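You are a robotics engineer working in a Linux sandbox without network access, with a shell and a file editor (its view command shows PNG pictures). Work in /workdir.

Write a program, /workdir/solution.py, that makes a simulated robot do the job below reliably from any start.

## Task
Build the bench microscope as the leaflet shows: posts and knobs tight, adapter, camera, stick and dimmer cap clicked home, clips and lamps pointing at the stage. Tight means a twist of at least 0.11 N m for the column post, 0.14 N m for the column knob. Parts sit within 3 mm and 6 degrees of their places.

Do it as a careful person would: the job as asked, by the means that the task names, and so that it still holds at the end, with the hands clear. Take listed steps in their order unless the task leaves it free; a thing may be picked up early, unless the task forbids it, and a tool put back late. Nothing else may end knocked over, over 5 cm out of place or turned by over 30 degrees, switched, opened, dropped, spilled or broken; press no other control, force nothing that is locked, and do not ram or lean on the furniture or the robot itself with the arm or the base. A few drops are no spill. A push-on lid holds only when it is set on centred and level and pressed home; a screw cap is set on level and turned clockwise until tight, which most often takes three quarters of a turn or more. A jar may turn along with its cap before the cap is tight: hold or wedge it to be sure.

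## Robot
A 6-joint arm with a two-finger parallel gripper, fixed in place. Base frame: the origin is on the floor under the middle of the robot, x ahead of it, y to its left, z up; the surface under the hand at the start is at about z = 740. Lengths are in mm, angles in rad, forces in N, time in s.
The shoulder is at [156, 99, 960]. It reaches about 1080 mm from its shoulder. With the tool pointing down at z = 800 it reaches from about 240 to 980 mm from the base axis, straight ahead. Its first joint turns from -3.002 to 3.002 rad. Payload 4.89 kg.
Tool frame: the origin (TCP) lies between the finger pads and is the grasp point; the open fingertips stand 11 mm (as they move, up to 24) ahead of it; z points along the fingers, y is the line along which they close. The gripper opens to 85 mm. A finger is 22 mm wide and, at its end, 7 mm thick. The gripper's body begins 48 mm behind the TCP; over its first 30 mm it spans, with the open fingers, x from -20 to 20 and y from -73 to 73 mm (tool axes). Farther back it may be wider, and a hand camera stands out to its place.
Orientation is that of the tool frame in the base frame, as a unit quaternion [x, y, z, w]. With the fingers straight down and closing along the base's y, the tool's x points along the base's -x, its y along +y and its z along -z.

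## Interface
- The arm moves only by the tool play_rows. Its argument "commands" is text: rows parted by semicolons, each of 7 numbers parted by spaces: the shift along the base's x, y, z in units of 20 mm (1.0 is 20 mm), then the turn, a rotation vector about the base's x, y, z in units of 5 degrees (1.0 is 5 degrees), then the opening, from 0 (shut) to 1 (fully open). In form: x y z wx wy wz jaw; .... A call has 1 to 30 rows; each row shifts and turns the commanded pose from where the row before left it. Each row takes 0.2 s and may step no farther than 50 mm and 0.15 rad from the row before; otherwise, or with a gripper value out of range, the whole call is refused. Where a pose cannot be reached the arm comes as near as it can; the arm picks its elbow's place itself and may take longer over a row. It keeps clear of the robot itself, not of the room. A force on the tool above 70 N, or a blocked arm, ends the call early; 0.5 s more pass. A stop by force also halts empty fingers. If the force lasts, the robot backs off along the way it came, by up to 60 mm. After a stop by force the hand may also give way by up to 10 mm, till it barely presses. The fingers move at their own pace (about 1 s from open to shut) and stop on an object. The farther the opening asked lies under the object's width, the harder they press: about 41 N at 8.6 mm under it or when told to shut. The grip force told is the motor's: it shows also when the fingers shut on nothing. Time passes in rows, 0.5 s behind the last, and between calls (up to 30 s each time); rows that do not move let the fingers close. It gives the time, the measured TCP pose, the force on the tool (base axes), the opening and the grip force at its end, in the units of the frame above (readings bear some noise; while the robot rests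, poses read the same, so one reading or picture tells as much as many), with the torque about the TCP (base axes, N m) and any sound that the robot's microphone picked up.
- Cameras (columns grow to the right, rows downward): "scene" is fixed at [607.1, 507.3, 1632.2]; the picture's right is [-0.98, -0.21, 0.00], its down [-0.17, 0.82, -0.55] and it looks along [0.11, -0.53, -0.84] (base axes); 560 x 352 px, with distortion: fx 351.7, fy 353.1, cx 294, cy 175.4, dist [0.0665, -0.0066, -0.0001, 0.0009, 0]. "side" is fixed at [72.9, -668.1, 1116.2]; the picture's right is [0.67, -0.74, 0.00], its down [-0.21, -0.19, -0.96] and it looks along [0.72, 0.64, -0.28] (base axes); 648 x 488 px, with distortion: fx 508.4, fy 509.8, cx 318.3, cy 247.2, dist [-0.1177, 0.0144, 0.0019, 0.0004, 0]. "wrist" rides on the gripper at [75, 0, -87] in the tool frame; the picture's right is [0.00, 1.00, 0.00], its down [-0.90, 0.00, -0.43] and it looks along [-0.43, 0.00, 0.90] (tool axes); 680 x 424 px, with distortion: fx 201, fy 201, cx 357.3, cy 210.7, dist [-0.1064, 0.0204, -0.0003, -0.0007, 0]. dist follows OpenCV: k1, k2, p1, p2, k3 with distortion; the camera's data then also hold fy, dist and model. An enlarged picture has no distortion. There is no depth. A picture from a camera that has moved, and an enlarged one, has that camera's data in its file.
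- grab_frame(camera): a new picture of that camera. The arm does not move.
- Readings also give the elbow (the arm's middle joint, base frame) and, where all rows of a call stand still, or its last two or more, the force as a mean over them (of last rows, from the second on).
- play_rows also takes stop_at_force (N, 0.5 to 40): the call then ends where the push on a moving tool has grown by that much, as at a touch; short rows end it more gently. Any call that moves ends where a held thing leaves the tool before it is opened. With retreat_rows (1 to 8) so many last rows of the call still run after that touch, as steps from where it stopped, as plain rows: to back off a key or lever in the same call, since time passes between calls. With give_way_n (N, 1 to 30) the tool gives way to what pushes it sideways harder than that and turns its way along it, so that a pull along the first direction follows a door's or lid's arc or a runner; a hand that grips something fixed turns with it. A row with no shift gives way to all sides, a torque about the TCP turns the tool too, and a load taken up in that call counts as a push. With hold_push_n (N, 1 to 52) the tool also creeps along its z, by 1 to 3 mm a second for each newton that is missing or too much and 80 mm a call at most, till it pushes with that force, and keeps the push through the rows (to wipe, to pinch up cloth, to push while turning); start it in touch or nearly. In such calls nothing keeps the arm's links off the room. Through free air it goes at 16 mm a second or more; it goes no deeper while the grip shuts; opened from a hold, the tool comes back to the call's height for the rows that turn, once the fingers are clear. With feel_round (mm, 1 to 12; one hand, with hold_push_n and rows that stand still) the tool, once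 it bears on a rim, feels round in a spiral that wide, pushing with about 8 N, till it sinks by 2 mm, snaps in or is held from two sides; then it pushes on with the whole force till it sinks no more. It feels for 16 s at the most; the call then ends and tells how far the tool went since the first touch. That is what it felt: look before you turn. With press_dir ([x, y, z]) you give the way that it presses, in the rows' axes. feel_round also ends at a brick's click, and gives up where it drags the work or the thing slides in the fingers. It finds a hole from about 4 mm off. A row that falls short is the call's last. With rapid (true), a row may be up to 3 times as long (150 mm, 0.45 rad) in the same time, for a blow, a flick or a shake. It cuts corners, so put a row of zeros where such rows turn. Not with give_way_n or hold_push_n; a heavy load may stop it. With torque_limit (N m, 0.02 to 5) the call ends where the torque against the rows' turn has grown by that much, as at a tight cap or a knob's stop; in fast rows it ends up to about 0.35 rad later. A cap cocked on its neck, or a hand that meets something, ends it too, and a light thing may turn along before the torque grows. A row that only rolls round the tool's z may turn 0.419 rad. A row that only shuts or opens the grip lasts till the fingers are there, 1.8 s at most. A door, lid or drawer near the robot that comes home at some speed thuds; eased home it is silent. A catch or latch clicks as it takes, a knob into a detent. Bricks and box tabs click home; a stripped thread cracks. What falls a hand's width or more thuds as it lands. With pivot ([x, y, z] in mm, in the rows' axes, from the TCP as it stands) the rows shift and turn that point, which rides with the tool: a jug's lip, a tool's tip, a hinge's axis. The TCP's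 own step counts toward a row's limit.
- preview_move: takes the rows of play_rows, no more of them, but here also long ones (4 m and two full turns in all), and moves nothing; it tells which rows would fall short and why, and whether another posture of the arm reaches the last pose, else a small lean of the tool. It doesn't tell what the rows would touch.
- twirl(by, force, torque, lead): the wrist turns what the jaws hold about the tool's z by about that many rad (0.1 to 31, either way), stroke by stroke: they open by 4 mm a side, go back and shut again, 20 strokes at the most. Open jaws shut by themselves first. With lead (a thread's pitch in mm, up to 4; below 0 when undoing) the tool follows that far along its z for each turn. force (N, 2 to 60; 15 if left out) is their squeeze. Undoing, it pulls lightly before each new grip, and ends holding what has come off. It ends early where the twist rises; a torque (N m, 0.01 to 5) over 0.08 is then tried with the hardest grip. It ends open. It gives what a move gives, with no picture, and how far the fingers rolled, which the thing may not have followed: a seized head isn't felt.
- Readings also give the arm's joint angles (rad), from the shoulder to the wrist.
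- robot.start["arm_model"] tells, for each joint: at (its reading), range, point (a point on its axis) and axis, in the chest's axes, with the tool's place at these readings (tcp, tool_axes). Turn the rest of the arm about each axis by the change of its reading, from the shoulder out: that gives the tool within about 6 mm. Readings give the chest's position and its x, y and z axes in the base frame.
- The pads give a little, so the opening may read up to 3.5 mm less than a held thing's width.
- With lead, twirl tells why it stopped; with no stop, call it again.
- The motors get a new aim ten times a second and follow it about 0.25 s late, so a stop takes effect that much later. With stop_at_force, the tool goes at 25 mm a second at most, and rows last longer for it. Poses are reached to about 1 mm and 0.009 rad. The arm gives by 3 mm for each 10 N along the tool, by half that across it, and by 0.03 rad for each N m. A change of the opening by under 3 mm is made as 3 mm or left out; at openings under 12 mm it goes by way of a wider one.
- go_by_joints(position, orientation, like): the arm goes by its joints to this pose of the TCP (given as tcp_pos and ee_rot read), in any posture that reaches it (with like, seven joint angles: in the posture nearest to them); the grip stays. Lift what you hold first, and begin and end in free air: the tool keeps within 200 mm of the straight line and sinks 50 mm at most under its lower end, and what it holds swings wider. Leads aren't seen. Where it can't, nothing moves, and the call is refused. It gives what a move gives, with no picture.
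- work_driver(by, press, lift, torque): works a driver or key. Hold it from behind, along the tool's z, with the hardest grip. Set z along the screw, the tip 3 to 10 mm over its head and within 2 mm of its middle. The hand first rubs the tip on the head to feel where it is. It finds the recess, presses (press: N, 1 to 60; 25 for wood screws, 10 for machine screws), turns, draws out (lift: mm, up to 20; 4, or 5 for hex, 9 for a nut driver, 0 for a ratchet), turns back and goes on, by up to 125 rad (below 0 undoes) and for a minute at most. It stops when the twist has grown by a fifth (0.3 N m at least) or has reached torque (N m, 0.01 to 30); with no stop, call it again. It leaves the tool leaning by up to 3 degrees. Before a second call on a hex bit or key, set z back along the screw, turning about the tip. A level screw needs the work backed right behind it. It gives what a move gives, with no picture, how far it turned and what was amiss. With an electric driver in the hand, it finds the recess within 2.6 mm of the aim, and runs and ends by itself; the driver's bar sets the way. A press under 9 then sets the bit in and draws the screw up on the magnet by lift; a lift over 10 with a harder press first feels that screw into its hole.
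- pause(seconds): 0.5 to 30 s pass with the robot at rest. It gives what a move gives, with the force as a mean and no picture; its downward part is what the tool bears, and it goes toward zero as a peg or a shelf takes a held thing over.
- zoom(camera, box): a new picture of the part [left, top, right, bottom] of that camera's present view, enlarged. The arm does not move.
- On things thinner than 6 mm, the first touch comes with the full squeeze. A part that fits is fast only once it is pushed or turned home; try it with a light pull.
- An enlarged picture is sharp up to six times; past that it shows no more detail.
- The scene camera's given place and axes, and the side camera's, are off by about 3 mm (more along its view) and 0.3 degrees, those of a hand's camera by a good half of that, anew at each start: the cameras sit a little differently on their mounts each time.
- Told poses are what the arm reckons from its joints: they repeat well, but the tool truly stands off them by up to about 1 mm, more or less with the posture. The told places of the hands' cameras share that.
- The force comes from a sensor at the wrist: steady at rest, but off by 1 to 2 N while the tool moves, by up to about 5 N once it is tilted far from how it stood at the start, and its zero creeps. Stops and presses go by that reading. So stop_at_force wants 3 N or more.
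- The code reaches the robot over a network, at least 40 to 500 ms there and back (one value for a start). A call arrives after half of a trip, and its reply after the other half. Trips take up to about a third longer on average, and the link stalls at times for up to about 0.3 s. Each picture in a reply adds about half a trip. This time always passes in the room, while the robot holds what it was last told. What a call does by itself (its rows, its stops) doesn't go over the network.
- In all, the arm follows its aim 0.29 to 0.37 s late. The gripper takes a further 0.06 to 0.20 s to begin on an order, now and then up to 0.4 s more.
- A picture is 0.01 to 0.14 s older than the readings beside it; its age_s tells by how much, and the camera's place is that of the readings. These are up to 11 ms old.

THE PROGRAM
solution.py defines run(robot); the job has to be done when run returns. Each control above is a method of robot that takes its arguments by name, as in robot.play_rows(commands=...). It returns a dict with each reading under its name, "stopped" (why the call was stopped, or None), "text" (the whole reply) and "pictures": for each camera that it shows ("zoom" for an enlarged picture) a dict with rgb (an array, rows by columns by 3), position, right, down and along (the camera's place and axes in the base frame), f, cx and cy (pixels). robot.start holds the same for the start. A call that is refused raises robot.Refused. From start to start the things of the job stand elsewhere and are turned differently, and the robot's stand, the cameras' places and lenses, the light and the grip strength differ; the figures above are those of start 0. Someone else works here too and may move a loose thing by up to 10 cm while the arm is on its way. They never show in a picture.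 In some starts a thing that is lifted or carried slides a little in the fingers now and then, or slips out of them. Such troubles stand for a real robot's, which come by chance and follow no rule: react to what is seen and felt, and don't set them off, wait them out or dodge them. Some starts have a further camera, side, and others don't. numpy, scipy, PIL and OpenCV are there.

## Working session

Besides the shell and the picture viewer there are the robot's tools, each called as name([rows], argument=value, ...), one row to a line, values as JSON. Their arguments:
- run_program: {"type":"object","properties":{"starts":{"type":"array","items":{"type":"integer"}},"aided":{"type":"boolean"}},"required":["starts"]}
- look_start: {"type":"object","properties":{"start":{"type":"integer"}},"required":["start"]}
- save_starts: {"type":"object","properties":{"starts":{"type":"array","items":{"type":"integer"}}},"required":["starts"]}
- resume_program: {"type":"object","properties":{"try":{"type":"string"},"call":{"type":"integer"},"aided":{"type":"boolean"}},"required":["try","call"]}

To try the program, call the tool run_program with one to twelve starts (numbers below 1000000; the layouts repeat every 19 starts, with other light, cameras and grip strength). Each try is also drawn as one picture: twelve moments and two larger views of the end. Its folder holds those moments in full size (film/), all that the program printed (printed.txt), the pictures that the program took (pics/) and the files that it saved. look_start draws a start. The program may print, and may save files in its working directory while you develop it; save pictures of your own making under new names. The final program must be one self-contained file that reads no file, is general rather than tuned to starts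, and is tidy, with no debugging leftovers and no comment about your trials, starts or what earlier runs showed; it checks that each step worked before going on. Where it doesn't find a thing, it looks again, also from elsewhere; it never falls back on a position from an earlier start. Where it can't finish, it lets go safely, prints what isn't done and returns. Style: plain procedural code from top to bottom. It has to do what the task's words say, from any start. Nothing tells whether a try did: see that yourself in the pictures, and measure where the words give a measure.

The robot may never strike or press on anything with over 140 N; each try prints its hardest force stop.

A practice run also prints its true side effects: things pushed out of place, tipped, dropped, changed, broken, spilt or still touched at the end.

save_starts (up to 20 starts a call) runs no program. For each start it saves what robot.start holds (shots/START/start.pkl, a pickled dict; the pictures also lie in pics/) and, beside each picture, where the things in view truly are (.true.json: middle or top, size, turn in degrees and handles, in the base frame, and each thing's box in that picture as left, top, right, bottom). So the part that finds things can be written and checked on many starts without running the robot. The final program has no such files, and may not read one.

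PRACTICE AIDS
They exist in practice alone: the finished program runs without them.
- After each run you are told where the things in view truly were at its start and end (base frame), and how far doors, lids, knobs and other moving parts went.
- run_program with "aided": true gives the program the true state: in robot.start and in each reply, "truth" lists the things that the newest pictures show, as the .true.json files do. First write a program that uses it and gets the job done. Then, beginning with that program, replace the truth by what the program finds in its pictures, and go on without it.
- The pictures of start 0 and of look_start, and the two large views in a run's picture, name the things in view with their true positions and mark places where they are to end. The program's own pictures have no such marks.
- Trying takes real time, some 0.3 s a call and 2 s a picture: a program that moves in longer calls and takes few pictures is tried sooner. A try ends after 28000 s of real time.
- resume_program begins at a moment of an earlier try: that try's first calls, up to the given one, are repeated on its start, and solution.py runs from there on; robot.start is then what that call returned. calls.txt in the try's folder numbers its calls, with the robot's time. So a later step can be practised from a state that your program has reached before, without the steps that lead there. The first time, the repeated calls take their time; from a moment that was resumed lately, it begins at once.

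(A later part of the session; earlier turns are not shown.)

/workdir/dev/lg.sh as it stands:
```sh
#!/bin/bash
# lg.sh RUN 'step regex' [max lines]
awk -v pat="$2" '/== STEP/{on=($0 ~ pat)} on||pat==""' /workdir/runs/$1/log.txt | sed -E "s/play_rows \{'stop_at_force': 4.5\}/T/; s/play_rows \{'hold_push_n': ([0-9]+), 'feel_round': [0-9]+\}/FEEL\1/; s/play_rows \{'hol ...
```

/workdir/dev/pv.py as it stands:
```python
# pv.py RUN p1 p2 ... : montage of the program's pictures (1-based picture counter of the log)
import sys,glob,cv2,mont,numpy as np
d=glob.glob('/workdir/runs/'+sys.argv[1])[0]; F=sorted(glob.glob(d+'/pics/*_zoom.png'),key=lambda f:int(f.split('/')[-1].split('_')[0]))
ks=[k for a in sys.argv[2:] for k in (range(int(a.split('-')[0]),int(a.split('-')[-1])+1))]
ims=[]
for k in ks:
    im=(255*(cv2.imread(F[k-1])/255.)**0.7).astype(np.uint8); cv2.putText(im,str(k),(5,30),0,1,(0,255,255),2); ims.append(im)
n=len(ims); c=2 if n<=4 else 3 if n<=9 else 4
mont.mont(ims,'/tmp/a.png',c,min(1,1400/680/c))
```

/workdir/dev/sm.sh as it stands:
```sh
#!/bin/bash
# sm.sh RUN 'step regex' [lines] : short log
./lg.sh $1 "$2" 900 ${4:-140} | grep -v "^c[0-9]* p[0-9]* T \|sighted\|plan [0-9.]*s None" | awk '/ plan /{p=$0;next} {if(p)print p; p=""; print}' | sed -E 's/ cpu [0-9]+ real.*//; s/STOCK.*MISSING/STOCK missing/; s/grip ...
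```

run_program(starts=[108,109,110,111,112,113,114,115,116,117])

```text
start 108: the program ran to its end; ended at 1837 s after 917 calls; force stops 0; side effects: none; picture: runs/037_start108/film.png
truly, at the start (base frame, mm): stage plate middle [500.0, 93.0, 760.0], turned -88.0 degrees; stage clip middle [509.0, 283.0, 755.0], turned -62.0 degrees; spacer tube middle [733.0, -11.0, 785.0], turned -133.0 degrees; stage clip middle [401.0, 251.0, 748.0], turned 122.0 degrees; spacer tube middle [768.0, 119.0, 777.0], turned -166.0 degrees; lens arm middle [658.0, 108.0, 765.0], turned -90.0 degrees; ring light middle [413.0, -317.0, 760.0], turned -132.0 degrees; zoom lens middle [708.0, -113.0, 790.0], turned -157.0 degrees; small monitor middle [697.0, -232.0, 787.0], turned -90.0 degrees; side lamp middle [648.0, -305.0, 784.0], turned 154.0 degrees; side lamp middle [738.0, -368.0, 784.0], turned -1.0 degrees; column post middle [705.0, 250.0, 800.0], turned -180.0 degrees; column post middle [705.0, 206.0, 800.0], turned -180.0 degrees; column knob middle [543.0, 328.0, 752.0], turned 160.0 degrees; column knob middle [513.0, 198.0, 760.0], turned 65.0 degrees; mount adapter middle [525.0, -383.0, 759.0], turned 73.0 degrees
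truly, at the end (base frame, mm): stage plate middle [552.0, -71.0, 770.0], turned -90.0 degrees; stage clip middle [551.0, -109.0, 771.0], turned 94.0 degrees; spacer tube middle [820.0, -23.0, 753.0], turned -27.0 degrees; stage clip middle [552.0, -34.0, 771.0], turned -90.0 degrees; spacer tube middle [638.0, -101.0, 803.0], turned 104.0 degrees; lens arm middle [658.0, 108.0, 765.0], turned -90.0 degrees; ring light middle [412.0, -317.0, 760.0], turned -132.0 degrees; zoom lens middle [708.0, -113.0, 790.0], turned -157.0 degrees; small monitor middle [697.0, -232.0, 787.0], turned -90.0 degrees; side lamp middle [648.0, -305.0, 784.0], turned 154.0 degrees; side lamp middle [738.0, -368.0, 784.0], turned -1.0 degrees; column post middle [638.0, -101.0, 819.0], turned 94.0 degrees; column post middle [638.0, -41.0, 819.0], turned 169.0 degrees; column knob middle [543.0, 328.0, 752.0], turned 160.0 degrees; column knob middle [513.0, 198.0, 760.0], turned 65.0 degrees; mount adapter middle [525.0, -383.0, 759.0], turned 73.0 degrees
spacer tube: the spacer tube slipped out of the fingers; trying again
spacer tube: there is no room to take the spacer tube; trying again
spacer tube: there is no room to take the spacer tube; trying again
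spacer tube: there is no room to take the spacer tube; trying again
spacer tube: there is no room to take the spacer tube; trying again
spacer tube: there is no room to take the spacer tube; trying again
spacer tube: there is no room to take the spacer tube; trying again
spacer tube: there is no room to take the spacer tube; trying again
spacer tube: there is no room to take the spacer tube; trying again
spacer tube: there is no room to take the spacer tube; trying again
Not done: spacer tube, side lamp, side lamp, lens arm, column knob, column knob, ring light, zoom lens, adapter, camera, monitor, stick

start 109: the program ran to its end; ended at 2087 s after 1077 calls; force stops 0; side effects: none; picture: runs/037_start109/film.png
truly, at the start (base frame, mm): stage plate middle [700.0, 93.0, 760.0], turned -88.0 degrees; stage clip middle [629.0, 220.0, 752.0], turned 153.0 degrees; spacer tube middle [843.0, 248.0, 785.0], turned -90.0 degrees; stage clip middle [713.0, 202.0, 753.0], turned -86.0 degrees; spacer tube middle [971.0, 196.0, 777.0], turned 17.0 degrees; lens arm middle [840.0, 93.0, 765.0], turned 89.0 degrees; ring light middle [805.0, -220.0, 764.0], turned -90.0 degrees; zoom lens middle [742.0, -292.0, 790.0], turned 127.0 degrees; small monitor middle [897.0, -232.0, 787.0], turned -90.0 degrees; side lamp middle [811.0, -300.0, 784.0], turned 21.0 degrees; side lamp middle [848.0, -363.0, 784.0], turned 108.0 degrees; column post middle [905.0, 250.0, 800.0], turned 180.0 degrees; column post middle [905.0, 206.0, 800.0], turned 180.0 degrees; column knob middle [770.0, 246.0, 760.0], turned 180.0 degrees; column knob middle [770.0, 186.0, 760.0], turned 180.0 degrees; mount adapter middle [730.0, -396.0, 759.0], turned 53.0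 degrees
truly, at the end (base frame, mm): stage plate middle [752.0, -72.0, 770.0], turned -90.0 degrees; stage clip middle [752.0, -110.0, 771.0], turned 91.0 degrees; spacer tube middle [839.0, -102.0, 803.0], turned -104.0 degrees; stage clip middle [753.0, -36.0, 771.0], turned -89.0 degrees; spacer tube middle [839.0, -42.0, 803.0], turned -73.0 degrees; lens arm middle [790.0, -58.0, 856.0], turned -90.0 degrees; ring light middle [753.0, -73.0, 854.0], turned -30.0 degrees; zoom lens middle [753.0, -73.0, 868.0], turned 143.0 degrees; small monitor middle [813.0, -14.0, 899.0], turned -90.0 degrees; side lamp middle [799.0, -144.0, 790.0], turned 123.0 degrees; side lamp middle [799.0, 0.0, 790.0], turned -123.0 degrees; column post middle [839.0, -103.0, 819.0], turned 111.0 degrees; column post middle [839.0, -43.0, 819.0], turned 171.0 degrees; column knob middle [839.0, -103.0, 872.0], turned 139.0 degrees; column knob middle [839.0, -43.0, 872.0], turned 157.0 degrees; mount adapter middle [752.0, -73.0, 913.0], turned 71.0 degrees
stage plate: the stage plate slipped out of the fingers; trying again
stick: the stick slipped out of the fingers; trying again
The microscope is built.

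start 110: the program ran to its end; ended at 1800 s after 974 calls; force stops 0; side effects: none; picture: runs/037_start110/film.png
truly, at the start (base frame, mm): stage plate middle [650.0, 193.0, 760.0], turned -88.0 degrees; stage clip middle [580.0, 328.0, 753.0], turned 101.0 degrees; spacer tube middle [682.0, 437.0, 753.0], turned 172.0 degrees; stage clip middle [587.0, 176.0, 753.0], turned -103.0 degrees; spacer tube middle [815.0, 344.0, 785.0], turned -158.0 degrees; lens arm middle [808.0, 208.0, 765.0], turned -90.0 degrees; ring light middle [923.0, -226.0, 756.0], turned 4.0 degrees; zoom lens middle [951.0, -28.0, 761.0], turned -89.0 degrees; small monitor middle [847.0, -132.0, 787.0], turned -90.0 degrees; side lamp middle [750.0, -180.0, 784.0], turned -92.0 degrees; side lamp middle [777.0, -260.0, 784.0], turned 83.0 degrees; column post middle [855.0, 350.0, 800.0], turned 180.0 degrees; column post middle [855.0, 306.0, 800.0], turned 180.0 degrees; column knob middle [720.0, 346.0, 760.0], turned 180.0 degrees; column knob middle [662.0, 272.0, 760.0], turned 178.0 degrees; mount adapter middle [725.0, -276.0, 759.0], turned 9.0 degrees
truly, at the end (base frame, mm): stage plate middle [702.0, 29.0, 770.0], turned -90.0 degrees; stage clip middle [702.0, 66.0, 771.0], turned -90.0 degrees; spacer tube middle [788.0, 58.0, 803.0], turned 180.0 degrees; stage clip middle [702.0, -9.0, 771.0], turned 90.0 degrees; spacer tube middle [788.0, -1.0, 803.0], turned -172.0 degrees; lens arm middle [739.0, 44.0, 856.0], turned -90.0 degrees; ring light middle [703.0, 31.0, 854.0], turned 60.0 degrees; zoom lens middle [702.0, 31.0, 868.0], turned 109.0 degrees; small monitor middle [763.0, 88.0, 899.0], turned -90.0 degrees; side lamp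 middle [749.0, 101.0, 790.0], turned -123.0 degrees; side lamp middle [749.0, -44.0, 790.0], turned 123.0 degrees; column post middle [789.0, -1.0, 819.0], turned 126.0 degrees; column post middle [788.0, 59.0, 819.0], turned -170.0 degrees; column knob middle [788.0, 59.0, 872.0], turned 173.0 degrees; column knob middle [789.0, -1.0, 872.0], turned 171.0 degrees; mount adapter middle [701.0, 31.0, 913.0], turned 38.0 degrees
stage clip: the fingers did not close on the stage clip; trying again
The microscope is built.

start 111: the program ran to its end; ended at 2032 s after 1060 calls; force stops 0; side effects: none; picture: runs/037_start111/film.png
truly, at the start (base frame, mm): stage plate middle [550.0, 93.0, 760.0], turned -88.0 degrees; stage clip middle [503.0, 265.0, 751.0], turned -93.0 degrees; spacer tube middle [833.0, -56.0, 753.0], turned -81.0 degrees; stage clip middle [482.0, 210.0, 759.0], turned -32.0 degrees; spacer tube middle [809.0, 162.0, 777.0], turned -4.0 degrees; lens arm middle [708.0, 108.0, 765.0], turned -90.0 degrees; ring light middle [690.0, -224.0, 764.0], turned -174.0 degrees; zoom lens middle [700.0, -308.0, 790.0], turned -112.0 degrees; small monitor middle [747.0, -232.0, 787.0], turned -90.0 degrees; side lamp middle [830.0, -355.0, 776.0], turned -58.0 degrees; side lamp middle [748.0, -382.0, 786.0], turned 180.0 degrees; column post middle [755.0, 250.0, 800.0], turned 180.0 degrees; column post middle [755.0, 206.0, 800.0], turned 180.0 degrees; column knob middle [688.0, 209.0, 760.0], turned 119.0 degrees; column knob middle [620.0, 186.0, 760.0], turned 180.0 degrees; mount adapter middle [695.0, -372.0, 759.0], turned -176.0 degrees
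truly, at the end (base frame, mm): stage plate middle [603.0, -72.0, 770.0], turned -90.0 degrees; stage clip middle [604.0, -110.0, 771.0], turned 90.0 degrees; spacer tube middle [690.0, -43.0, 803.0], turned -166.0 degrees; stage clip middle [603.0, -35.0, 771.0], turned -89.0 degrees; spacer tube middle [690.0, -102.0, 803.0], turned -94.0 degrees; lens arm middle [640.0, -59.0, 856.0], turned -89.0 degrees; ring light middle [604.0, -74.0, 854.0], turned -158.0 degrees; zoom lens middle [604.0, -74.0, 868.0], turned -111.0 degrees; small monitor middle [663.0, -14.0, 898.0], turned -89.0 degrees; side lamp middle [650.0, 0.0, 790.0], turned -123.0 degrees; side lamp middle [651.0, -145.0, 790.0], turned 123.0 degrees; column post middle [689.0, -102.0, 819.0], turned 111.0 degrees; column post middle [689.0, -42.0, 819.0], turned 174.0 degrees; column knob middle [689.0, -42.0, 872.0], turned 103.0 degrees; column knob middle [689.0, -102.0, 872.0], turned -175.0 degrees; mount adapter middle [603.0, -74.0, 913.0], turned -175.0 degrees
camera: the camera does not go in; trying again
The microscope is built.

start 112: the program ran to its end; ended at 1682 s after 1071 calls; force stops 0; side effects: none; picture: runs/037_start112/film.png
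truly, at the start (base frame, mm): stage plate middle [500.0, 43.0, 760.0], turned -88.0 degrees; stage clip middle [490.0, 188.0, 767.0], turned 0.0 degrees; spacer tube middle [755.0, 13.0, 777.0], turned 168.0 degrees; stage clip middle [507.0, 145.0, 753.0], turned -88.0 degrees; spacer tube middle [471.0, 283.0, 753.0], turned -2.0 degrees; lens arm middle [658.0, 58.0, 765.0], turned -90.0 degrees; ring light middle [758.0, -139.0, 760.0], turned 140.0 degrees; zoom lens middle [581.0, -288.0, 790.0], turned -29.0 degrees; small monitor middle [697.0, -282.0, 787.0], turned -90.0 degrees; side lamp middle [749.0, -397.0, 776.0], turned 18.0 degrees; side lamp middle [637.0, -448.0, 784.0], turned 131.0 degrees; column post middle [705.0, 200.0, 800.0], turned -180.0 degrees; column post middle [705.0, 156.0, 800.0], turned -180.0 degrees; column knob middle [659.0, 270.0, 752.0], turned 147.0 degrees; column knob middle [557.0, 162.0, 760.0], turned -26.0 degrees; mount adapter middle [579.0, -417.0, 759.0], turned -86.0 degrees
truly, at the end (base frame, mm): stage plate middle [552.0, -122.0, 770.0], turned -90.0 degrees; stage clip middle [552.0, -160.0, 771.0], turned 90.0 degrees; spacer tube middle [755.0, 13.0, 777.0], turned 168.0 degrees; stage clip middle [553.0, -85.0, 771.0], turned -90.0 degrees; spacer tube middle [471.0, 283.0, 753.0], turned -2.0 degrees; lens arm middle [658.0, 58.0, 765.0], turned -90.0 degrees; ring light middle [758.0, -139.0, 760.0], turned 140.0 degrees; zoom lens middle [581.0, -288.0, 790.0], turned -29.0 degrees; small monitor middle [697.0, -282.0, 787.0], turned -90.0 degrees; side lamp middle [749.0, -397.0, 776.0], turned 18.0 degrees; side lamp middle [638.0, -448.0, 784.0], turned 131.0 degrees; column post middle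 [638.0, -152.0, 819.0], turned 96.0 degrees; column post middle [588.0, -62.0, 774.0], turned 58.0 degrees; column knob middle [659.0, 270.0, 752.0], turned 147.0 degrees; column knob middle [557.0, 162.0, 760.0], turned -26.0 degrees; mount adapter middle [579.0, -417.0, 759.0], turned -86.0 degrees
column post: there is no room to take the column post; trying again
column post: there is no room to take the column post; trying again
column post: there is no room to take the column post; trying again
column post: there is no room to take the column post; trying again
column post: there is no room to take the column post; trying again
column post: there is no room to take the column post; trying again
column post: there is no room to take the column post; trying again
column post: there is no room to take the column post; trying again
column post: the fingers did not close on the column post; trying again
Not done: column post, spacer tube, spacer tube, side lamp, side lamp, lens arm, column knob, column knob, ring light, zoom lens, adapter, camera, monitor, stick

start 113: the program ran to its end; ended at 1867 s after 1017 calls; force stops 0; side effects: none; picture: runs/037_start113/film.png
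truly, at the start (base frame, mm): stage plate middle [600.0, 43.0, 760.0], turned -88.0 degrees; stage clip middle [575.0, 232.0, 751.0], turned -65.0 degrees; spacer tube middle [873.0, 111.0, 777.0], turned -21.0 degrees; stage clip middle [534.0, 171.0, 753.0], turned 163.0 degrees; spacer tube middle [820.0, -44.0, 785.0], turned 168.0 degrees; lens arm middle [758.0, 58.0, 765.0], turned -90.0 degrees; ring light middle [516.0, -185.0, 761.0], turned -159.0 degrees; zoom lens middle [730.0, -379.0, 790.0], turned -40.0 degrees; small monitor middle [797.0, -282.0, 787.0], turned -90.0 degrees; side lamp middle [840.0, -370.0, 784.0], turned 40.0 degrees; side lamp middle [753.0, -448.0, 784.0], turned 152.0 degrees; column post middle [805.0, 200.0, 800.0], turned 180.0 degrees; column post middle [805.0, 156.0, 800.0], turned 180.0 degrees; column knob middle [643.0, 204.0, 760.0], turned 98.0 degrees; column knob middle [721.0, 168.0, 760.0], turned 144.0 degrees; mount adapter middle [656.0, -431.0, 759.0], turned -144.0 degrees
truly, at the end (base frame, mm): stage plate middle [652.0, -123.0, 770.0], turned -90.0 degrees; stage clip middle [652.0, -159.0, 771.0], turned 89.0 degrees; spacer tube middle [739.0, -153.0, 803.0], turned -66.0 degrees; stage clip middle [653.0, -85.0, 771.0], turned -90.0 degrees; spacer tube middle [739.0, -92.0, 803.0], turned 94.0 degrees; lens arm middle [689.0, -108.0, 856.0], turned -90.0 degrees; ring light middle [652.0, -123.0, 854.0], turned 170.0 degrees; zoom lens middle [653.0, -123.0, 868.0], turned -24.0 degrees; small monitor middle [712.0, -64.0, 898.0], turned -90.0 degrees; side lamp middle [700.0, -50.0, 790.0], turned -123.0 degrees; side lamp middle [699.0, -195.0, 790.0], turned 123.0 degrees; column post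 middle [738.0, -152.0, 819.0], turned 155.0 degrees; column post middle [738.0, -92.0, 819.0], turned 157.0 degrees; column knob middle [738.0, -152.0, 872.0], turned 101.0 degrees; column knob middle [738.0, -92.0, 872.0], turned 15.0 degrees; mount adapter middle [652.0, -123.0, 913.0], turned -131.0 degrees
column post: there is no room to take the column post; trying again
The microscope is built.

start 114: the program ran to its end; ended at 2022 s after 982 calls; force stops 0; side effects: none; picture: runs/037_start114/film.png
truly, at the start (base frame, mm): stage plate middle [650.0, 93.0, 760.0], turned -88.0 degrees; stage clip middle [657.0, 246.0, 753.0], turned 101.0 degrees; spacer tube middle [786.0, 325.0, 753.0], turned 3.0 degrees; stage clip middle [584.0, 151.0, 753.0], turned 80.0 degrees; spacer tube middle [922.0, 168.0, 777.0], turned 171.0 degrees; lens arm middle [808.0, 108.0, 765.0], turned -90.0 degrees; ring light middle [755.0, -220.0, 764.0], turned -90.0 degrees; zoom lens middle [943.0, -409.0, 761.0], turned -96.0 degrees; small monitor middle [847.0, -232.0, 787.0], turned -90.0 degrees; side lamp middle [881.0, -296.0, 784.0], turned 65.0 degrees; side lamp middle [805.0, -444.0, 749.0], turned -81.0 degrees; column post middle [855.0, 250.0, 800.0], turned 180.0 degrees; column post middle [855.0, 206.0, 800.0], turned 180.0 degrees; column knob middle [742.0, 221.0, 760.0], turned -92.0 degrees; column knob middle [689.0, 181.0, 760.0], turned 120.0 degrees; mount adapter middle [754.0, -377.0, 759.0], turned 180.0 degrees
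truly, at the end (base frame, mm): stage plate middle [702.0, -72.0, 770.0], turned -90.0 degrees; stage clip middle [702.0, -36.0, 771.0], turned -90.0 degrees; spacer tube middle [789.0, -43.0, 803.0], turned 15.0 degrees; stage clip middle [702.0, -110.0, 771.0], turned 92.0 degrees; spacer tube middle [789.0, -102.0, 803.0], turned 171.0 degrees; lens arm middle [739.0, -58.0, 856.0], turned -90.0 degrees; ring light middle [703.0, -72.0, 854.0], turned -59.0 degrees; zoom lens middle [703.0, -73.0, 868.0], turned 19.0 degrees; small monitor middle [762.0, -14.0, 898.0], turned -89.0 degrees; side lamp middle [749.0, -144.0, 790.0], turned 123.0 degrees; side lamp middle [749.0, 0.0, 790.0], turned -123.0 degrees; column post middle [788.0, -102.0, 819.0], turned 111.0 degrees; column post middle [788.0, -42.0, 819.0], turned 171.0 degrees; column knob middle [788.0, -42.0, 872.0], turned -104.0 degrees; column knob middle [788.0, -102.0, 872.0], turned 104.0 degrees; mount adapter middle [702.0, -73.0, 913.0], turned -150.0 degrees
The microscope is built.

start 115: the program ran to its end; ended at 2167 s after 1072 calls; force stops 0; side effects: none; picture: runs/037_start115/film.png
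truly, at the start (base frame, mm): stage plate middle [550.0, 93.0, 760.0], turned -88.0 degrees; stage clip middle [487.0, 243.0, 755.0], turned -41.0 degrees; spacer tube middle [809.0, 24.0, 777.0], turned 4.0 degrees; stage clip middle [545.0, 146.0, 753.0], turned 107.0 degrees; spacer tube middle [466.0, 143.0, 777.0], turned -127.0 degrees; lens arm middle [708.0, 108.0, 765.0], turned -90.0 degrees; ring light middle [683.0, -230.0, 764.0], turned 93.0 degrees; zoom lens middle [564.0, -218.0, 790.0], turned -19.0 degrees; small monitor middle [747.0, -232.0, 787.0], turned -90.0 degrees; side lamp middle [645.0, -304.0, 784.0], turned 87.0 degrees; side lamp middle [680.0, -340.0, 784.0], turned 101.0 degrees; column post middle [755.0, 250.0, 800.0], turned 180.0 degrees; column post middle [755.0, 206.0, 800.0], turned 180.0 degrees; column knob middle [602.0, 259.0, 760.0], turned 131.0 degrees; column knob middle [601.0, 170.0, 760.0], turned -61.0 degrees; mount adapter middle [591.0, -353.0, 759.0], turned 79.0 degrees
truly, at the end (base frame, mm): stage plate middle [603.0, -73.0, 770.0], turned -90.0 degrees; stage clip middle [602.0, -110.0, 771.0], turned 90.0 degrees; spacer tube middle [688.0, -102.0, 803.0], turned 18.0 degrees; stage clip middle [602.0, -35.0, 771.0], turned -91.0 degrees; spacer tube middle [688.0, -43.0, 803.0], turned -128.0 degrees; lens arm middle [639.0, -58.0, 856.0], turned -90.0 degrees; ring light middle [603.0, -74.0, 854.0], turned 108.0 degrees; zoom lens middle [603.0, -74.0, 868.0], turned 11.0 degrees; small monitor middle [662.0, -14.0, 899.0], turned -90.0 degrees; side lamp middle [649.0, -145.0, 790.0], turned 123.0 degrees; side lamp middle [650.0, -1.0, 790.0], turned -124.0 degrees; column post middle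 [688.0, -103.0, 819.0], turned 110.0 degrees; column post middle [688.0, -43.0, 819.0], turned 170.0 degrees; column knob middle [688.0, -43.0, 872.0], turned 37.0 degrees; column knob middle [688.0, -103.0, 872.0], turned -73.0 degrees; mount adapter middle [602.0, -74.0, 913.0], turned 110.0 degrees
dimmer cap: the fingers did not close on the dimmer cap; trying again
stage clip: the stage clip slipped out of the fingers; trying again
The microscope is built.

start 116: the program ran to its end; ended at 1783 s after 980 calls; force stops 0; side effects: none; picture: runs/037_start116/film.png
truly, at the start (base frame, mm): stage plate middle [650.0, 193.0, 760.0], turned -88.0 degrees; stage clip middle [574.0, 311.0, 749.0], turned -143.0 degrees; spacer tube middle [648.0, 426.0, 753.0], turned 1.0 degrees; stage clip middle [552.0, 191.0, 748.0], turned -136.0 degrees; spacer tube middle [664.0, 266.0, 785.0], turned -177.0 degrees; lens arm middle [808.0, 208.0, 765.0], turned -90.0 degrees; ring light middle [755.0, -120.0, 764.0], turned -90.0 degrees; zoom lens middle [692.0, -196.0, 790.0], turned 64.0 degrees; small monitor middle [847.0, -132.0, 787.0], turned -90.0 degrees; side lamp middle [928.0, -137.0, 776.0], turned 109.0 degrees; side lamp middle [882.0, -243.0, 784.0], turned -99.0 degrees; column post middle [855.0, 350.0, 800.0], turned 180.0 degrees; column post middle [855.0, 306.0, 800.0], turned 180.0 degrees; column knob middle [720.0, 346.0, 760.0], turned 180.0 degrees; column knob middle [720.0, 286.0, 760.0], turned 180.0 degrees; mount adapter middle [755.0, -277.0, 759.0], turned 180.0 degrees
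truly, at the end (base frame, mm): stage plate middle [702.0, 28.0, 770.0], turned -90.0 degrees; stage clip middle [703.0, 65.0, 771.0], turned -90.0 degrees; spacer tube middle [789.0, 58.0, 803.0], turned -60.0 degrees; stage clip middle [703.0, -10.0, 771.0], turned 90.0 degrees; spacer tube middle [789.0, -2.0, 803.0], turned 77.0 degrees; lens arm middle [740.0, 43.0, 856.0], turned -90.0 degrees; ring light middle [702.0, 28.0, 854.0], turned -30.0 degrees; zoom lens middle [703.0, 28.0, 868.0], turned 80.0 degrees; small monitor middle [763.0, 87.0, 898.0], turned -90.0 degrees; side lamp middle [750.0, 100.0, 790.0], turned -122.0 degrees; side lamp middle [750.0, -45.0, 790.0], turned 123.0 degrees; column post middle [789.0, -2.0, 819.0], turned 155.0 degrees; column post middle [789.0, 58.0, 819.0], turned 171.0 degrees; column knob middle [789.0, -2.0, 872.0], turned 84.0 degrees; column knob middle [789.0, 58.0, 872.0], turned 142.0 degrees; mount adapter middle [702.0, 28.0, 913.0], turned -165.0 degrees
column post: there is no room to take the column post; trying again
column knob: the fingers did not close on the column knob; trying again
The microscope is built.

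start 117: the program ran to its end; ended at 1720 s after 856 calls; force stops 0; side effects: none; picture: runs/037_start117/film.png
truly, at the start (base frame, mm): stage plate middle [550.0, 193.0, 760.0], turned -88.0 degrees; stage clip middle [489.0, 365.0, 751.0], turned -73.0 degrees; spacer tube middle [686.0, 323.0, 785.0], turned 24.0 degrees; stage clip middle [481.0, 302.0, 752.0], turned 161.0 degrees; spacer tube middle [483.0, 81.0, 785.0], turned 132.0 degrees; lens arm middle [708.0, 208.0, 765.0], turned -90.0 degrees; ring light middle [655.0, -120.0, 764.0], turned -90.0 degrees; zoom lens middle [819.0, -129.0, 782.0], turned -78.0 degrees; small monitor middle [747.0, -132.0, 787.0], turned -90.0 degrees; side lamp middle [712.0, -211.0, 784.0], turned -77.0 degrees; side lamp middle [796.0, -250.0, 776.0], turned -157.0 degrees; column post middle [755.0, 350.0, 800.0], turned -180.0 degrees; column post middle [755.0, 306.0, 800.0], turned -180.0 degrees; column knob middle [619.0, 373.0, 760.0], turned 48.0 degrees; column knob middle [620.0, 286.0, 760.0], turned -180.0 degrees; mount adapter middle [655.0, -277.0, 759.0], turned -180.0 degrees
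truly, at the end (base frame, mm): stage plate middle [602.0, 27.0, 770.0], turned -90.0 degrees; stage clip middle [603.0, -10.0, 771.0], turned 90.0 degrees; spacer tube middle [689.0, -3.0, 803.0], turned 9.0 degrees; stage clip middle [603.0, 65.0, 771.0], turned -91.0 degrees; spacer tube middle [689.0, 57.0, 803.0], turned 43.0 degrees; lens arm middle [640.0, 42.0, 856.0], turned -90.0 degrees; ring light middle [603.0, 27.0, 854.0], turned -59.0 degrees; zoom lens middle [604.0, 27.0, 868.0], turned -77.0 degrees; small monitor middle [663.0, 87.0, 899.0], turned -90.0 degrees; side lamp middle [650.0, -45.0, 790.0], turned 123.0 degrees; side lamp middle [650.0, 100.0, 790.0], turned -123.0 degrees; column post middle [689.0, -3.0, 819.0], turned 110.0 degrees; column post middle [689.0, 57.0, 819.0], turned 169.0 degrees; column knob middle [689.0, -3.0, 872.0], turned -17.0 degrees; column knob middle [689.0, 57.0, 872.0], turned 174.0 degrees; mount adapter middle [603.0, 27.0, 913.0], turned -150.0 degrees
The microscope is built.
```

```bash
cd /workdir/dev; ./sm.sh 037_start112 'STEP [45] ' 42 190; echo; ./sm.sh 037_start113 'STEP [45] ' 32 190
```

```text
c232 p72 == STEP 4 column post
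c238 p75 inspect True 0.63 (135.3 322.0 -18.0 t0 y2) moved 0.3 
c238 p75 plan 0.3s cost 2.4 w16 lean 0 tilt 0/0 at [ 0. 0. 88.] to (68.0 -30.0 0.0 t0 y-90)
c247 p76 picked w 15.7 q0.77 s1.00 [ 0.1 0.1 -0. ] err [ 0.3 0. -0.1]
c250 p77 grip ok w15.7 q0.75 [0. 0. 0.] [ 0.1 -0.2 0. ]
c255 p78 grip ok w15.7 q0.59 [ 0.1 -0.1 0.1] [-0. -0.4 -0. ]
c261 p79 PUSH9 [ 69.1 -30.5 92.8] F [0.3, 2.7, 7.4] w 15.7
c263 p79 PUSH18 [ 69.1 -30.5 92.8] F [-1.6, 3.2, 16.8] w 15.7
c264 p79 sink True off [0.2 0.2 4.8] F [0.9 2.1 3.8]
c265 p79 twirl {'by': 30, 'torque': 0.16, 'lead': 1} [ 68.9 -30.3 90.9] F [1.3, 1.2, -0.1] w 24.8 [18.326]
c266 p79 twirl {'by': 30, 'torque': 0.16, 'lead': 1} [ 69.2 -30.7 90.6] F [0.8, 1.5, 0.5] w 24.8 the twist at the wrist rose to the torque asked for [0.349]
c273 p81 inspect True 0.66 (68.5 -30.3 -0.1 t0 y152) moved 0.4 misfit 0.0 -0.1 0.0 0.0
c273 p81 == STEP 5 column post
c279 p84 inspect True 0.68 (135.4 278.1 -17.8 t0 y-4) moved 0.3 
c279 p84 plan 0.2s cost 2.3 w16 lean 0 tilt 0/0 at [ 0. 0. 88.] to (68.0 30.0 0.0 t0 y-30)
c287 p85 picked w 16.0 q0.65 s1.00 [ 0. 0. -0.] err [-0.1 0. 0.6]
c290 p86 grip SLIP w16.0 q0.59 [-1.8 -0.1 24.9] [ 0.2 -1.8 -0. ]
c295 p87 grip ok w16.0 q0.64 [ 0.2 -0.1 -0. ] [-0. 0.1 -0. ]
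c301 p88 sink True off [-0. -0.1 4. ] F [1.4 1. 0.5]
c315 p93 inspect False 0.29 (103.3 70.5 -12.6 t90 y-178) moved 74.8 
c365 p118 STOCK cpu 11 cap:0.78 plate:0.89 clip:0.78 clip:0.79 post:0.66 arm:0.67 camera:0.57 monitor:0.66 light:0.66 lens:0.73 tube:0.81 tube:0.77 adapter:0.74 knob:0.75 knob:0.64 stick:0.6
c380 p124 inspect True 0.38 (281.6 -67.8 -17.2 t90 y177) moved 12.1 
c380 p124 PRINT column post: there is no room to take the column post
c431 p149 STOCK cpu 11 cap:0.78 plate:0.89 clip:0.78 clip:0.79 post:0.66 arm:0.69 camera:0.57 monitor:0.65 light:0.68 lens:0.73 tube:0.80 tube:0.77 adapter:0.73 knob:0.72 knob:0.67 stick:0.5
c437 p152 inspect True 0.41 (280.7 -80.0 -16.2 t90 y-173) moved 0.9 
c437 p152 PRINT column post: there is no room to take the column post
c488 p177 STOCK cpu 11 cap:0.78 plate:0.89 clip:0.78 clip:0.79 post:0.66 arm:0.69 camera:0.58 monitor:0.68 light:0.63 lens:0.73 tube:0.82 tube:0.76 adapter:0.76 knob:0.74 knob:0.65 stick:0.6
c495 p180 inspect True 0.39 (284.6 9.2 -17.9 t90 y177) moved 0.8 
c495 p180 PRINT column post: there is no room to take the column post
c546 p205 STOCK cpu 12 cap:0.78 plate:0.89 clip:0.78 clip:0.79 post:0.66 arm:0.67 camera:0.57 monitor:0.63 light:0.67 lens:0.74 tube:0.80 tube:0.75 adapter:0.69 knob:0.76 knob:0.68 stick:0.6
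c558 p211 inspect False 0.29 (152.9 -227.4 -6.8 t90 y180) moved 6.5 
c608 p236 STOCK cpu 12 cap:0.78 plate:0.89 clip:0.78 clip:0.79 post:0.66 arm:0.69 camera:0.57 monitor:0.69 light:0.63 lens:0.70 tube:0.80 tube:0.77 adapter:0.73 knob:0.74 knob:0.64 stick:0.6
c620 p242 inspect False 0.30 (153.2 -237.6 -7.4 t90 y-12) moved 8.4 
c670 p267 STOCK cpu 10 cap:0.78 plate:0.89 clip:0.78 clip:0.79 post:0.66 arm:0.70 camera:0.55 monitor:0.69 light:0.68 lens:0.71 tube:0.80 tube:0.77 adapter:0.73 knob:0.75 knob:0.65 stick:0.6
c685 p273 inspect True 0.42 (295.5 277.3 -17.9 t90 y-5) moved 51.5 
c685 p273 PRINT column post: there is no room to take the column post
c736 p298 STOCK cpu 11 cap:0.78 plate:0.89 clip:0.78 clip:0.79 post:0.66 arm:0.69 camera:0.59 monitor:0.64 light:0.69 lens:0.75 tube:0.83 tube:0.75 adapter:0.75 knob:0.73 knob:0.65 stick:0.6
c743 p301 inspect True 0.40 (292.0 186.5 -18.8 t90 y174) moved 0.7 
c743 p301 PRINT column post: there is no room to take the column post
c794 p326 STOCK cpu 10 cap:0.78 plate:0.89 clip:0.78 clip:0.79 post:0.66 arm:0.71 camera:0.56 monitor:0.66 light:0.68 lens:0.73 tube:0.79 tube:0.78 adapter:0.72 knob:0.74 knob:0.64 stick:0.6
c800 p329 inspect False 0.33 (-131.9 106.6 -12.8 t90 y9) moved 0.0 
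c850 p354 STOCK cpu 14 cap:0.78 plate:0.89 clip:0.78 clip:0.79 post:0.66 arm:0.71 camera:0.55 monitor:0.67 light:0.66 lens:0.73 tube:0.81 tube:0.79 adapter:0.70 knob:0.76 knob:0.65 stick:0.6

c261 p78 == STEP 4 column post
c267 p81 inspect True 0.54 (135.4 322.1 -18.2 t0 y2) moved 0.3 
c267 p81 plan 0.1s cost 2.3 w16 lean 0 tilt 0/0 at [ 0. 0. 88.] to (68.0 -30.0 0.0 t0 y-30)
c275 p82 picked w 16.0 q0.53 s1.00 [ 0.2 -0.1 0. ] err [0.1 0. 0.2]
c278 p83 grip ok w16.0 q0.69 [-0.1 -0.1 -0. ] [ 0.1 -0.2 -0. ]
c282 p84 grip ok w16.0 q0.60 [-0.1 -0. -0.1] [-0. 0.3 0. ]
c288 p85 sink True off [0.4 0.1 3.1] F [-0.6 -0.5 1. ]
c289 p85 twirl {'by': 30, 'torque': 0.16, 'lead': 1} [ 68.2 -29.9 87.7] F [-0.5, -0.3, 0.4] w 24.8 [18.151]
c290 p85 twirl {'by': 30, 'torque': 0.16, 'lead': 1} [ 68.4 -29.6 87.5] F [-0.1, -0.9, 0.5] w 24.8 the twist at the wrist rose to the torque asked for [0.593]
c297 p87 inspect True 0.63 (68.3 -29.9 0.2 t0 y-30) moved 0.4 misfit 0.0 0.2 0.0 0.0
c297 p87 == STEP 5 column post
c310 p93 inspect True 0.43 (274.3 76.1 -18.7 t90 y10) moved 36.6 
c310 p93 PRINT column post: there is no room to take the column post
c361 p118 STOCK cpu 15 cap:0.80 plate:0.87 clip:0.75 clip:0.75 post:0.63 post:0.54 arm:0.65 camera:0.52 monitor:0.61 light:0.57 lens:0.63 tube:0.70 tube:0.68 adapter:0.66 knob:0.51 knob:0.51
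c367 p121 inspect True 0.55 (135.5 278.3 -18.4 t0 y9) moved 0.4 
c367 p121 plan 0.2s cost 2.3 w16 lean 0 tilt 0/0 at [ 0. 0. 88.] to (68.0 30.0 0.0 t0 y-30)
c375 p122 picked w 16.0 q0.49 s1.00 [0.1 0. 0. ] err [ 0.3 0. -0.1]
c378 p123 grip ok w16.0 q0.69 [-0.1 -0.1 -0. ] [-0.1 -0.1 -0. ]
c382 p124 grip ok w16.0 q0.59 [-0. -0. 0.] [-0.1 -0.1 -0. ]
c388 p125 sink True off [0.1 0.2 2.5] F [-0.4 -0.8 -1.3]
c389 p125 twirl {'by': 30, 'torque': 0.16, 'lead': 1} [68.6 30.5 88.1] F [0.3, -0.8, 0.9] w 24.8 [18.151]
c390 p125 twirl {'by': 30, 'torque': 0.16, 'lead': 1} [67.7 30.5 88.7] F [0.0, -0.4, 0.7] w 24.8 the twist at the wrist rose to the torque asked for [0.506]
c397 p127 inspect True 0.60 (68.5 30.2 -0.3 t0 y-22) moved 0.8 misfit 0.0 -0.3 0.0 0.0
```

```bash
cd /workdir/dev; ./sm.sh 037_start116 'STEP [45] ' 32 190; echo; ./sm.sh 037_start108 'STEP [67] ' 26 190; echo;  ./sm.sh 037_start111 'STEP 16 ' 100 150 | grep -v "stop_at_force': 7"
```

```text
c203 p66 == STEP 4 column post
c209 p69 inspect True 0.53 (135.3 322.1 -17.9 t0 y-8) moved 0.3 
c209 p69 plan 0.1s cost 2.2 w16 lean 0 tilt 0/0 at [ 0. 0. 88.] to (68.0 -30.0 0.0 t0 y-30)
c217 p70 picked w 15.6 q0.60 s1.00 [ 0.1 0.1 -0. ] err [ 0.2 0. -0.2]
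c220 p71 grip ok w15.6 q0.74 [-0. 0.1 -0. ] [-0. 0.2 0. ]
c224 p72 grip ok w15.6 q0.60 [ 0.1 -0. 0.1] [ 0.1 -0.1 0. ]
c230 p73 sink True off [ 0.3 -0.7 3.3] F [ 2. 0.7 -2.8]
c231 p73 twirl {'by': 30, 'torque': 0.16, 'lead': 1} [ 68.4 -30. 88.3] F [0.2, -0.7, 0.0] w 24.8 [18.326]
c232 p73 twirl {'by': 30, 'torque': 0.16, 'lead': 1} [ 68.5 -30. 88.3] F [-0.3, -0.4, 0.1] w 24.8 the twist at the wrist rose to the torque asked for [0.332]
c239 p75 inspect True 0.64 (68.3 -30.2 0.2 t0 y-31) moved 0.6 misfit 0.0 0.2 0.0 0.0
c239 p75 == STEP 5 column post
c245 p78 inspect True 0.42 (268.9 113.0 -17.4 t89 y65) moved 9.7 
c245 p78 PRINT column post: there is no room to take the column post
c296 p103 STOCK cpu 10 cap:0.78 plate:0.91 clip:0.74 clip:0.72 post:0.64 post:0.59 arm:0.68 camera:0.60 monitor:0.64 light:0.67 lens:0.68 tube:0.81 tube:0.75 adapter:0.72 knob:0.73 knob:0.72
c302 p106 inspect True 0.61 (135.3 278.0 -17.9 t0 y5) moved 0.4 
c302 p106 plan 0.2s cost 2.3 w16 lean 0 tilt 0/0 at [ 0. 0. 88.] to (68.0 30.0 0.0 t0 y-15)
c310 p107 picked w 15.6 q0.56 s1.00 [-0.1 -0.1 -0. ] err [ 0.3 0. -0.4]
c313 p108 grip ok w15.6 q0.75 [-0.2 0.1 -0.1] [ 0. -0.1 0. ]
c317 p109 grip ok w15.6 q0.68 [ 0.1 -0. 0.1] [-0. -0.3 -0. ]
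c323 p110 sink True off [0.3 0.1 3.5] F [-0.8 0.2 -0.6]
c324 p110 twirl {'by': 30, 'torque': 0.16, 'lead': 1} [68.8 29.9 88.8] F [0.1, -0.6, 0.2] w 24.8 [18.5]
c325 p110 twirl {'by': 30, 'torque': 0.16, 'lead': 1} [68.7 29.8 88.7] F [-0.1, -0.4, 0.0] w 24.8 the twist at the wrist rose to the torque asked for [0.157]
c332 p112 inspect True 0.67 (68.6 29.5 -0.2 t0 y153) moved 0.7 misfit 0.0 -0.2 0.0 0.0

c342 p100 == STEP 6 spacer tube
c348 p103 inspect True 0.78 (163.4 61.2 -18.2 t0 y36) moved 0.4 
c348 p103 plan 9.0s cost 3.2 w26 lean 0 tilt 0/0 at [ 0. 0. 70.2] to (68.0 -30.0 0.0 t0 y-75)
c356 p104 picked w 25.9 q0.85 s1.00 [ 0.4 -0. -0. ] err [ 0.3 0. -0.2]
c359 p105 grip ok w25.9 q0.84 [-0.4 0.1 -0.1] [ 0.3 -0.2 -0. ]
c361 p105  [132.9 26.2 192.3] F [0.5, 0.8, 0.3] w 0.0 the held thing left the tool; the commande ['thud']
c361 p105 PRINT spacer tube: the spacer tube slipped out of the fingers
c412 p130 STOCK cpu 11 cap:0.84 plate:0.88 clip:0.74 clip:0.75 post:0.66 post:0.67 tube:0.75 tube:0.65 arm:0.66 camera:0.54 monitor:0.64 light:0.61 lens:0.68 adapter:0.68 knob:0.60 knob:0.52
c418 p133 inspect True 0.76 (198.0 190.9 -26.2 t0 y-44) moved 0.2 
c418 p133 plan 8.0s cost 3.2 w26 lean 0 tilt 0/0 at [ 0. 0. 70.2] to (68.0 -30.0 0.0 t0 y-90)
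c426 p134 picked w 25.2 q0.85 s1.00 [ 0.2 0.1 -0. ] err [0.3 0. 0.4]
c429 p135 grip ok w25.2 q0.83 [-0.2 0.1 -0. ] [-0. -0.2 -0. ]
c434 p136 grip ok w25.2 q0.85 [ 0.1 -0. 0.2] [0.1 0.3 0. ]
c440 p137 sink True off [ 0. 0.2 -0.5] F [0.4 0.6 0.8]
c448 p139 inspect True 0.85 (68.4 -28.6 -0.4 t0 y-75) moved 1.5 misfit 0.0 -0.4 0.0 0.0
c448 p139 == STEP 7 spacer tube
c455 p142 inspect True 0.74 (233.8 16.1 -13.3 t90 y157) moved 0.8 
c455 p142 PRINT spacer tube: there is no room to take the spacer tube
c506 p167 STOCK cpu 11 cap:0.84 plate:0.88 clip:0.74 clip:0.75 post:0.66 post:0.67 tube:0.85 tube:0.66 arm:0.68 camera:0.53 monitor:0.64 light:0.66 lens:0.69 adapter:0.66 knob:0.60 knob:0.56
c512 p170 inspect True 0.72 (233.7 16.2 -13.0 t90 y-28) moved 0.4 
c512 p170 PRINT spacer tube: there is no room to take the spacer tube
c563 p195 STOCK cpu 8 cap:0.84 plate:0.88 clip:0.74 clip:0.75 post:0.66 post:0.67 tube:0.85 tube:0.66 arm:0.65 camera:0.56 monitor:0.67 light:0.61 lens:0.67 adapter:0.67 knob:0.62 knob:0.61 
c569 p198 inspect True 0.71 (267.1 82.1 -13.4 t90 y-28) moved 0.6 
c569 p198 PRINT spacer tube: there is no room to take the spacer tube
c620 p223 STOCK cpu 10 cap:0.84 plate:0.88 clip:0.74 clip:0.75 post:0.66 post:0.67 tube:0.85 tube:0.65 arm:0.66 camera:0.54 monitor:0.59 light:0.66 lens:0.67 adapter:0.69 knob:0.62 knob:0.58
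c627 p226 inspect True 0.75 (233.7 16.1 -13.2 t90 y-29) moved 0.3 

c741 p199 == STEP 16 camera
c747 p202 inspect True 0.65 (-99.3 -169.7 -18.4 t0 y178) moved 1.2 
c747 p202 plan 0.1s cost 2.3 w50 lean 0 tilt 0/0 at [ 0. 0. 28.6] to (-18.2 0.1 151.2 t0 y-180)
c755 p203 picked w 50.0 q0.72 s1.00 [-0.1 -1. -0.1] err [-0.4 0. 0. ]
c758 p204 grip SLIP w50.0 q0.28 [-1.3 -0.1 18. ] [ 0. -6.8 -0. ]
c763 p205 grip ok w50.0 q0.56 [-0. -0. -0.1] [ 0. 0.1 -0. ]
c768 p206 PUSH9 [-18.2 -1.7 203.7] F [0.0, 1.1, 6.8] w 50.0
c787 p206 sink False off [-1.5 -1.7 6. ] F [1.4 0.6 0.3]
c790 p207 grip ok w50.0 q0.56 [ 0.1 -0. -0. ] [ 0. 0.1 -0. ]
c794 p208 grip ok w50.0 q0.56 [-0.1 -0. -0.1] [ 0. 0.1 -0. ]
c799 p209 PUSH9 [-18.5 -0.9 203.9] F [0.4, 1.1, 7.6] w 50.0
c818 p209 sink False off [-1.9 -2.1 6.1] F [1.2 1.1 0.2]
c821 p210 grip ok w50.0 q0.57 [ 0.1 -0. -0.1] [ 0. -0.1 -0. ]
c825 p211 grip ok w50.0 q0.59 [ 0. 0. -0.1] [0. 0.1 0. ]
c830 p212 PUSH9 [-18.1 -0.8 203.7] F [-0.3, 1.8, 7.3] w 50.0
c849 p212 sink False off [-1.9 -1.5 6.3] F [1.5 1.1 1.2]
c852 p213 grip ok w50.0 q0.56 [ 0. 0. -0.] [ 0. -0. 0.]
c856 p214 grip ok w50.0 q0.57 [ 0.1 -0. -0.1] [-0. -0. 0.]
c856 p214 PRINT camera: the camera does not go in
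c859 p215 grip ok w50.0 q0.56 [-0. 0. -0.] [0. 0.1 0. ]
c872 p217 support True 0.77 (-17.6 -1.3 135.8 t0 y6) moved 1.8 
c878 p220 inspect True 0.59 (-0.4 -169.6 -18.0 t0 y160) moved 4.5 
c878 p220 plan 0.0s cost 2.1 w50 lean 0 tilt 0/0 at [ 0. 0. 28.6] to (-17.6 -1.3 150.4 t0 y-180)
c886 p221 picked w 50.0 q0.70 s1.00 [ 0.2 -0.1 -0.1] err [ 0.2 0. -0.3]
c889 p222 grip ok w50.0 q0.74 [-0.2 -0. 0.3] [-0. 0.2 -0. ]
c894 p223 grip ok w50.0 q0.80 [-0.1 0.1 -0. ] [-0. 0. 0.]
c900 p224 PUSH9 [-17. -2.1 180.2] F [-0.3, 0.9, 7.0] w 50.0
c902 p224 PUSH20 [-17. -1.6 179.7] F [-2.1, 0.5, 18.2] w 50.0
c904 p224 PUSH28 [-17.1 -2.2 179.2] F [-5.0, 2.5, 27.0] w 50.0
c905 p224 sink True off [ 0.3 -0.6 1.2] F [0.3 0.7 8.6]
c912 p226 inspect True 0.75 (-17.3 -2.5 151.6 t1 y-180) moved 1.7 misfit 0.0 1.1 1.2 0.1
c919 p226 PUSH32 [-18.2 -3.1 214.7] F [-2.6, 2.2, 28.6] w 0.0
c922 p226 PUSH42 [-18.4 -2.9 214. ] F [-6.2, 3.2, 37.9] w 0.0 ['snap']
c925 p226 pressed True
c929 p228 inspect True 0.81 (-17.4 -1.2 150.1 t1 y-180) moved 2.0 misfit 0.0 -0.3 1.5 0.2
```

```bash
cd /workdir/dev; python pv.py 037_start112 85-93
```

```text
(no output)
```

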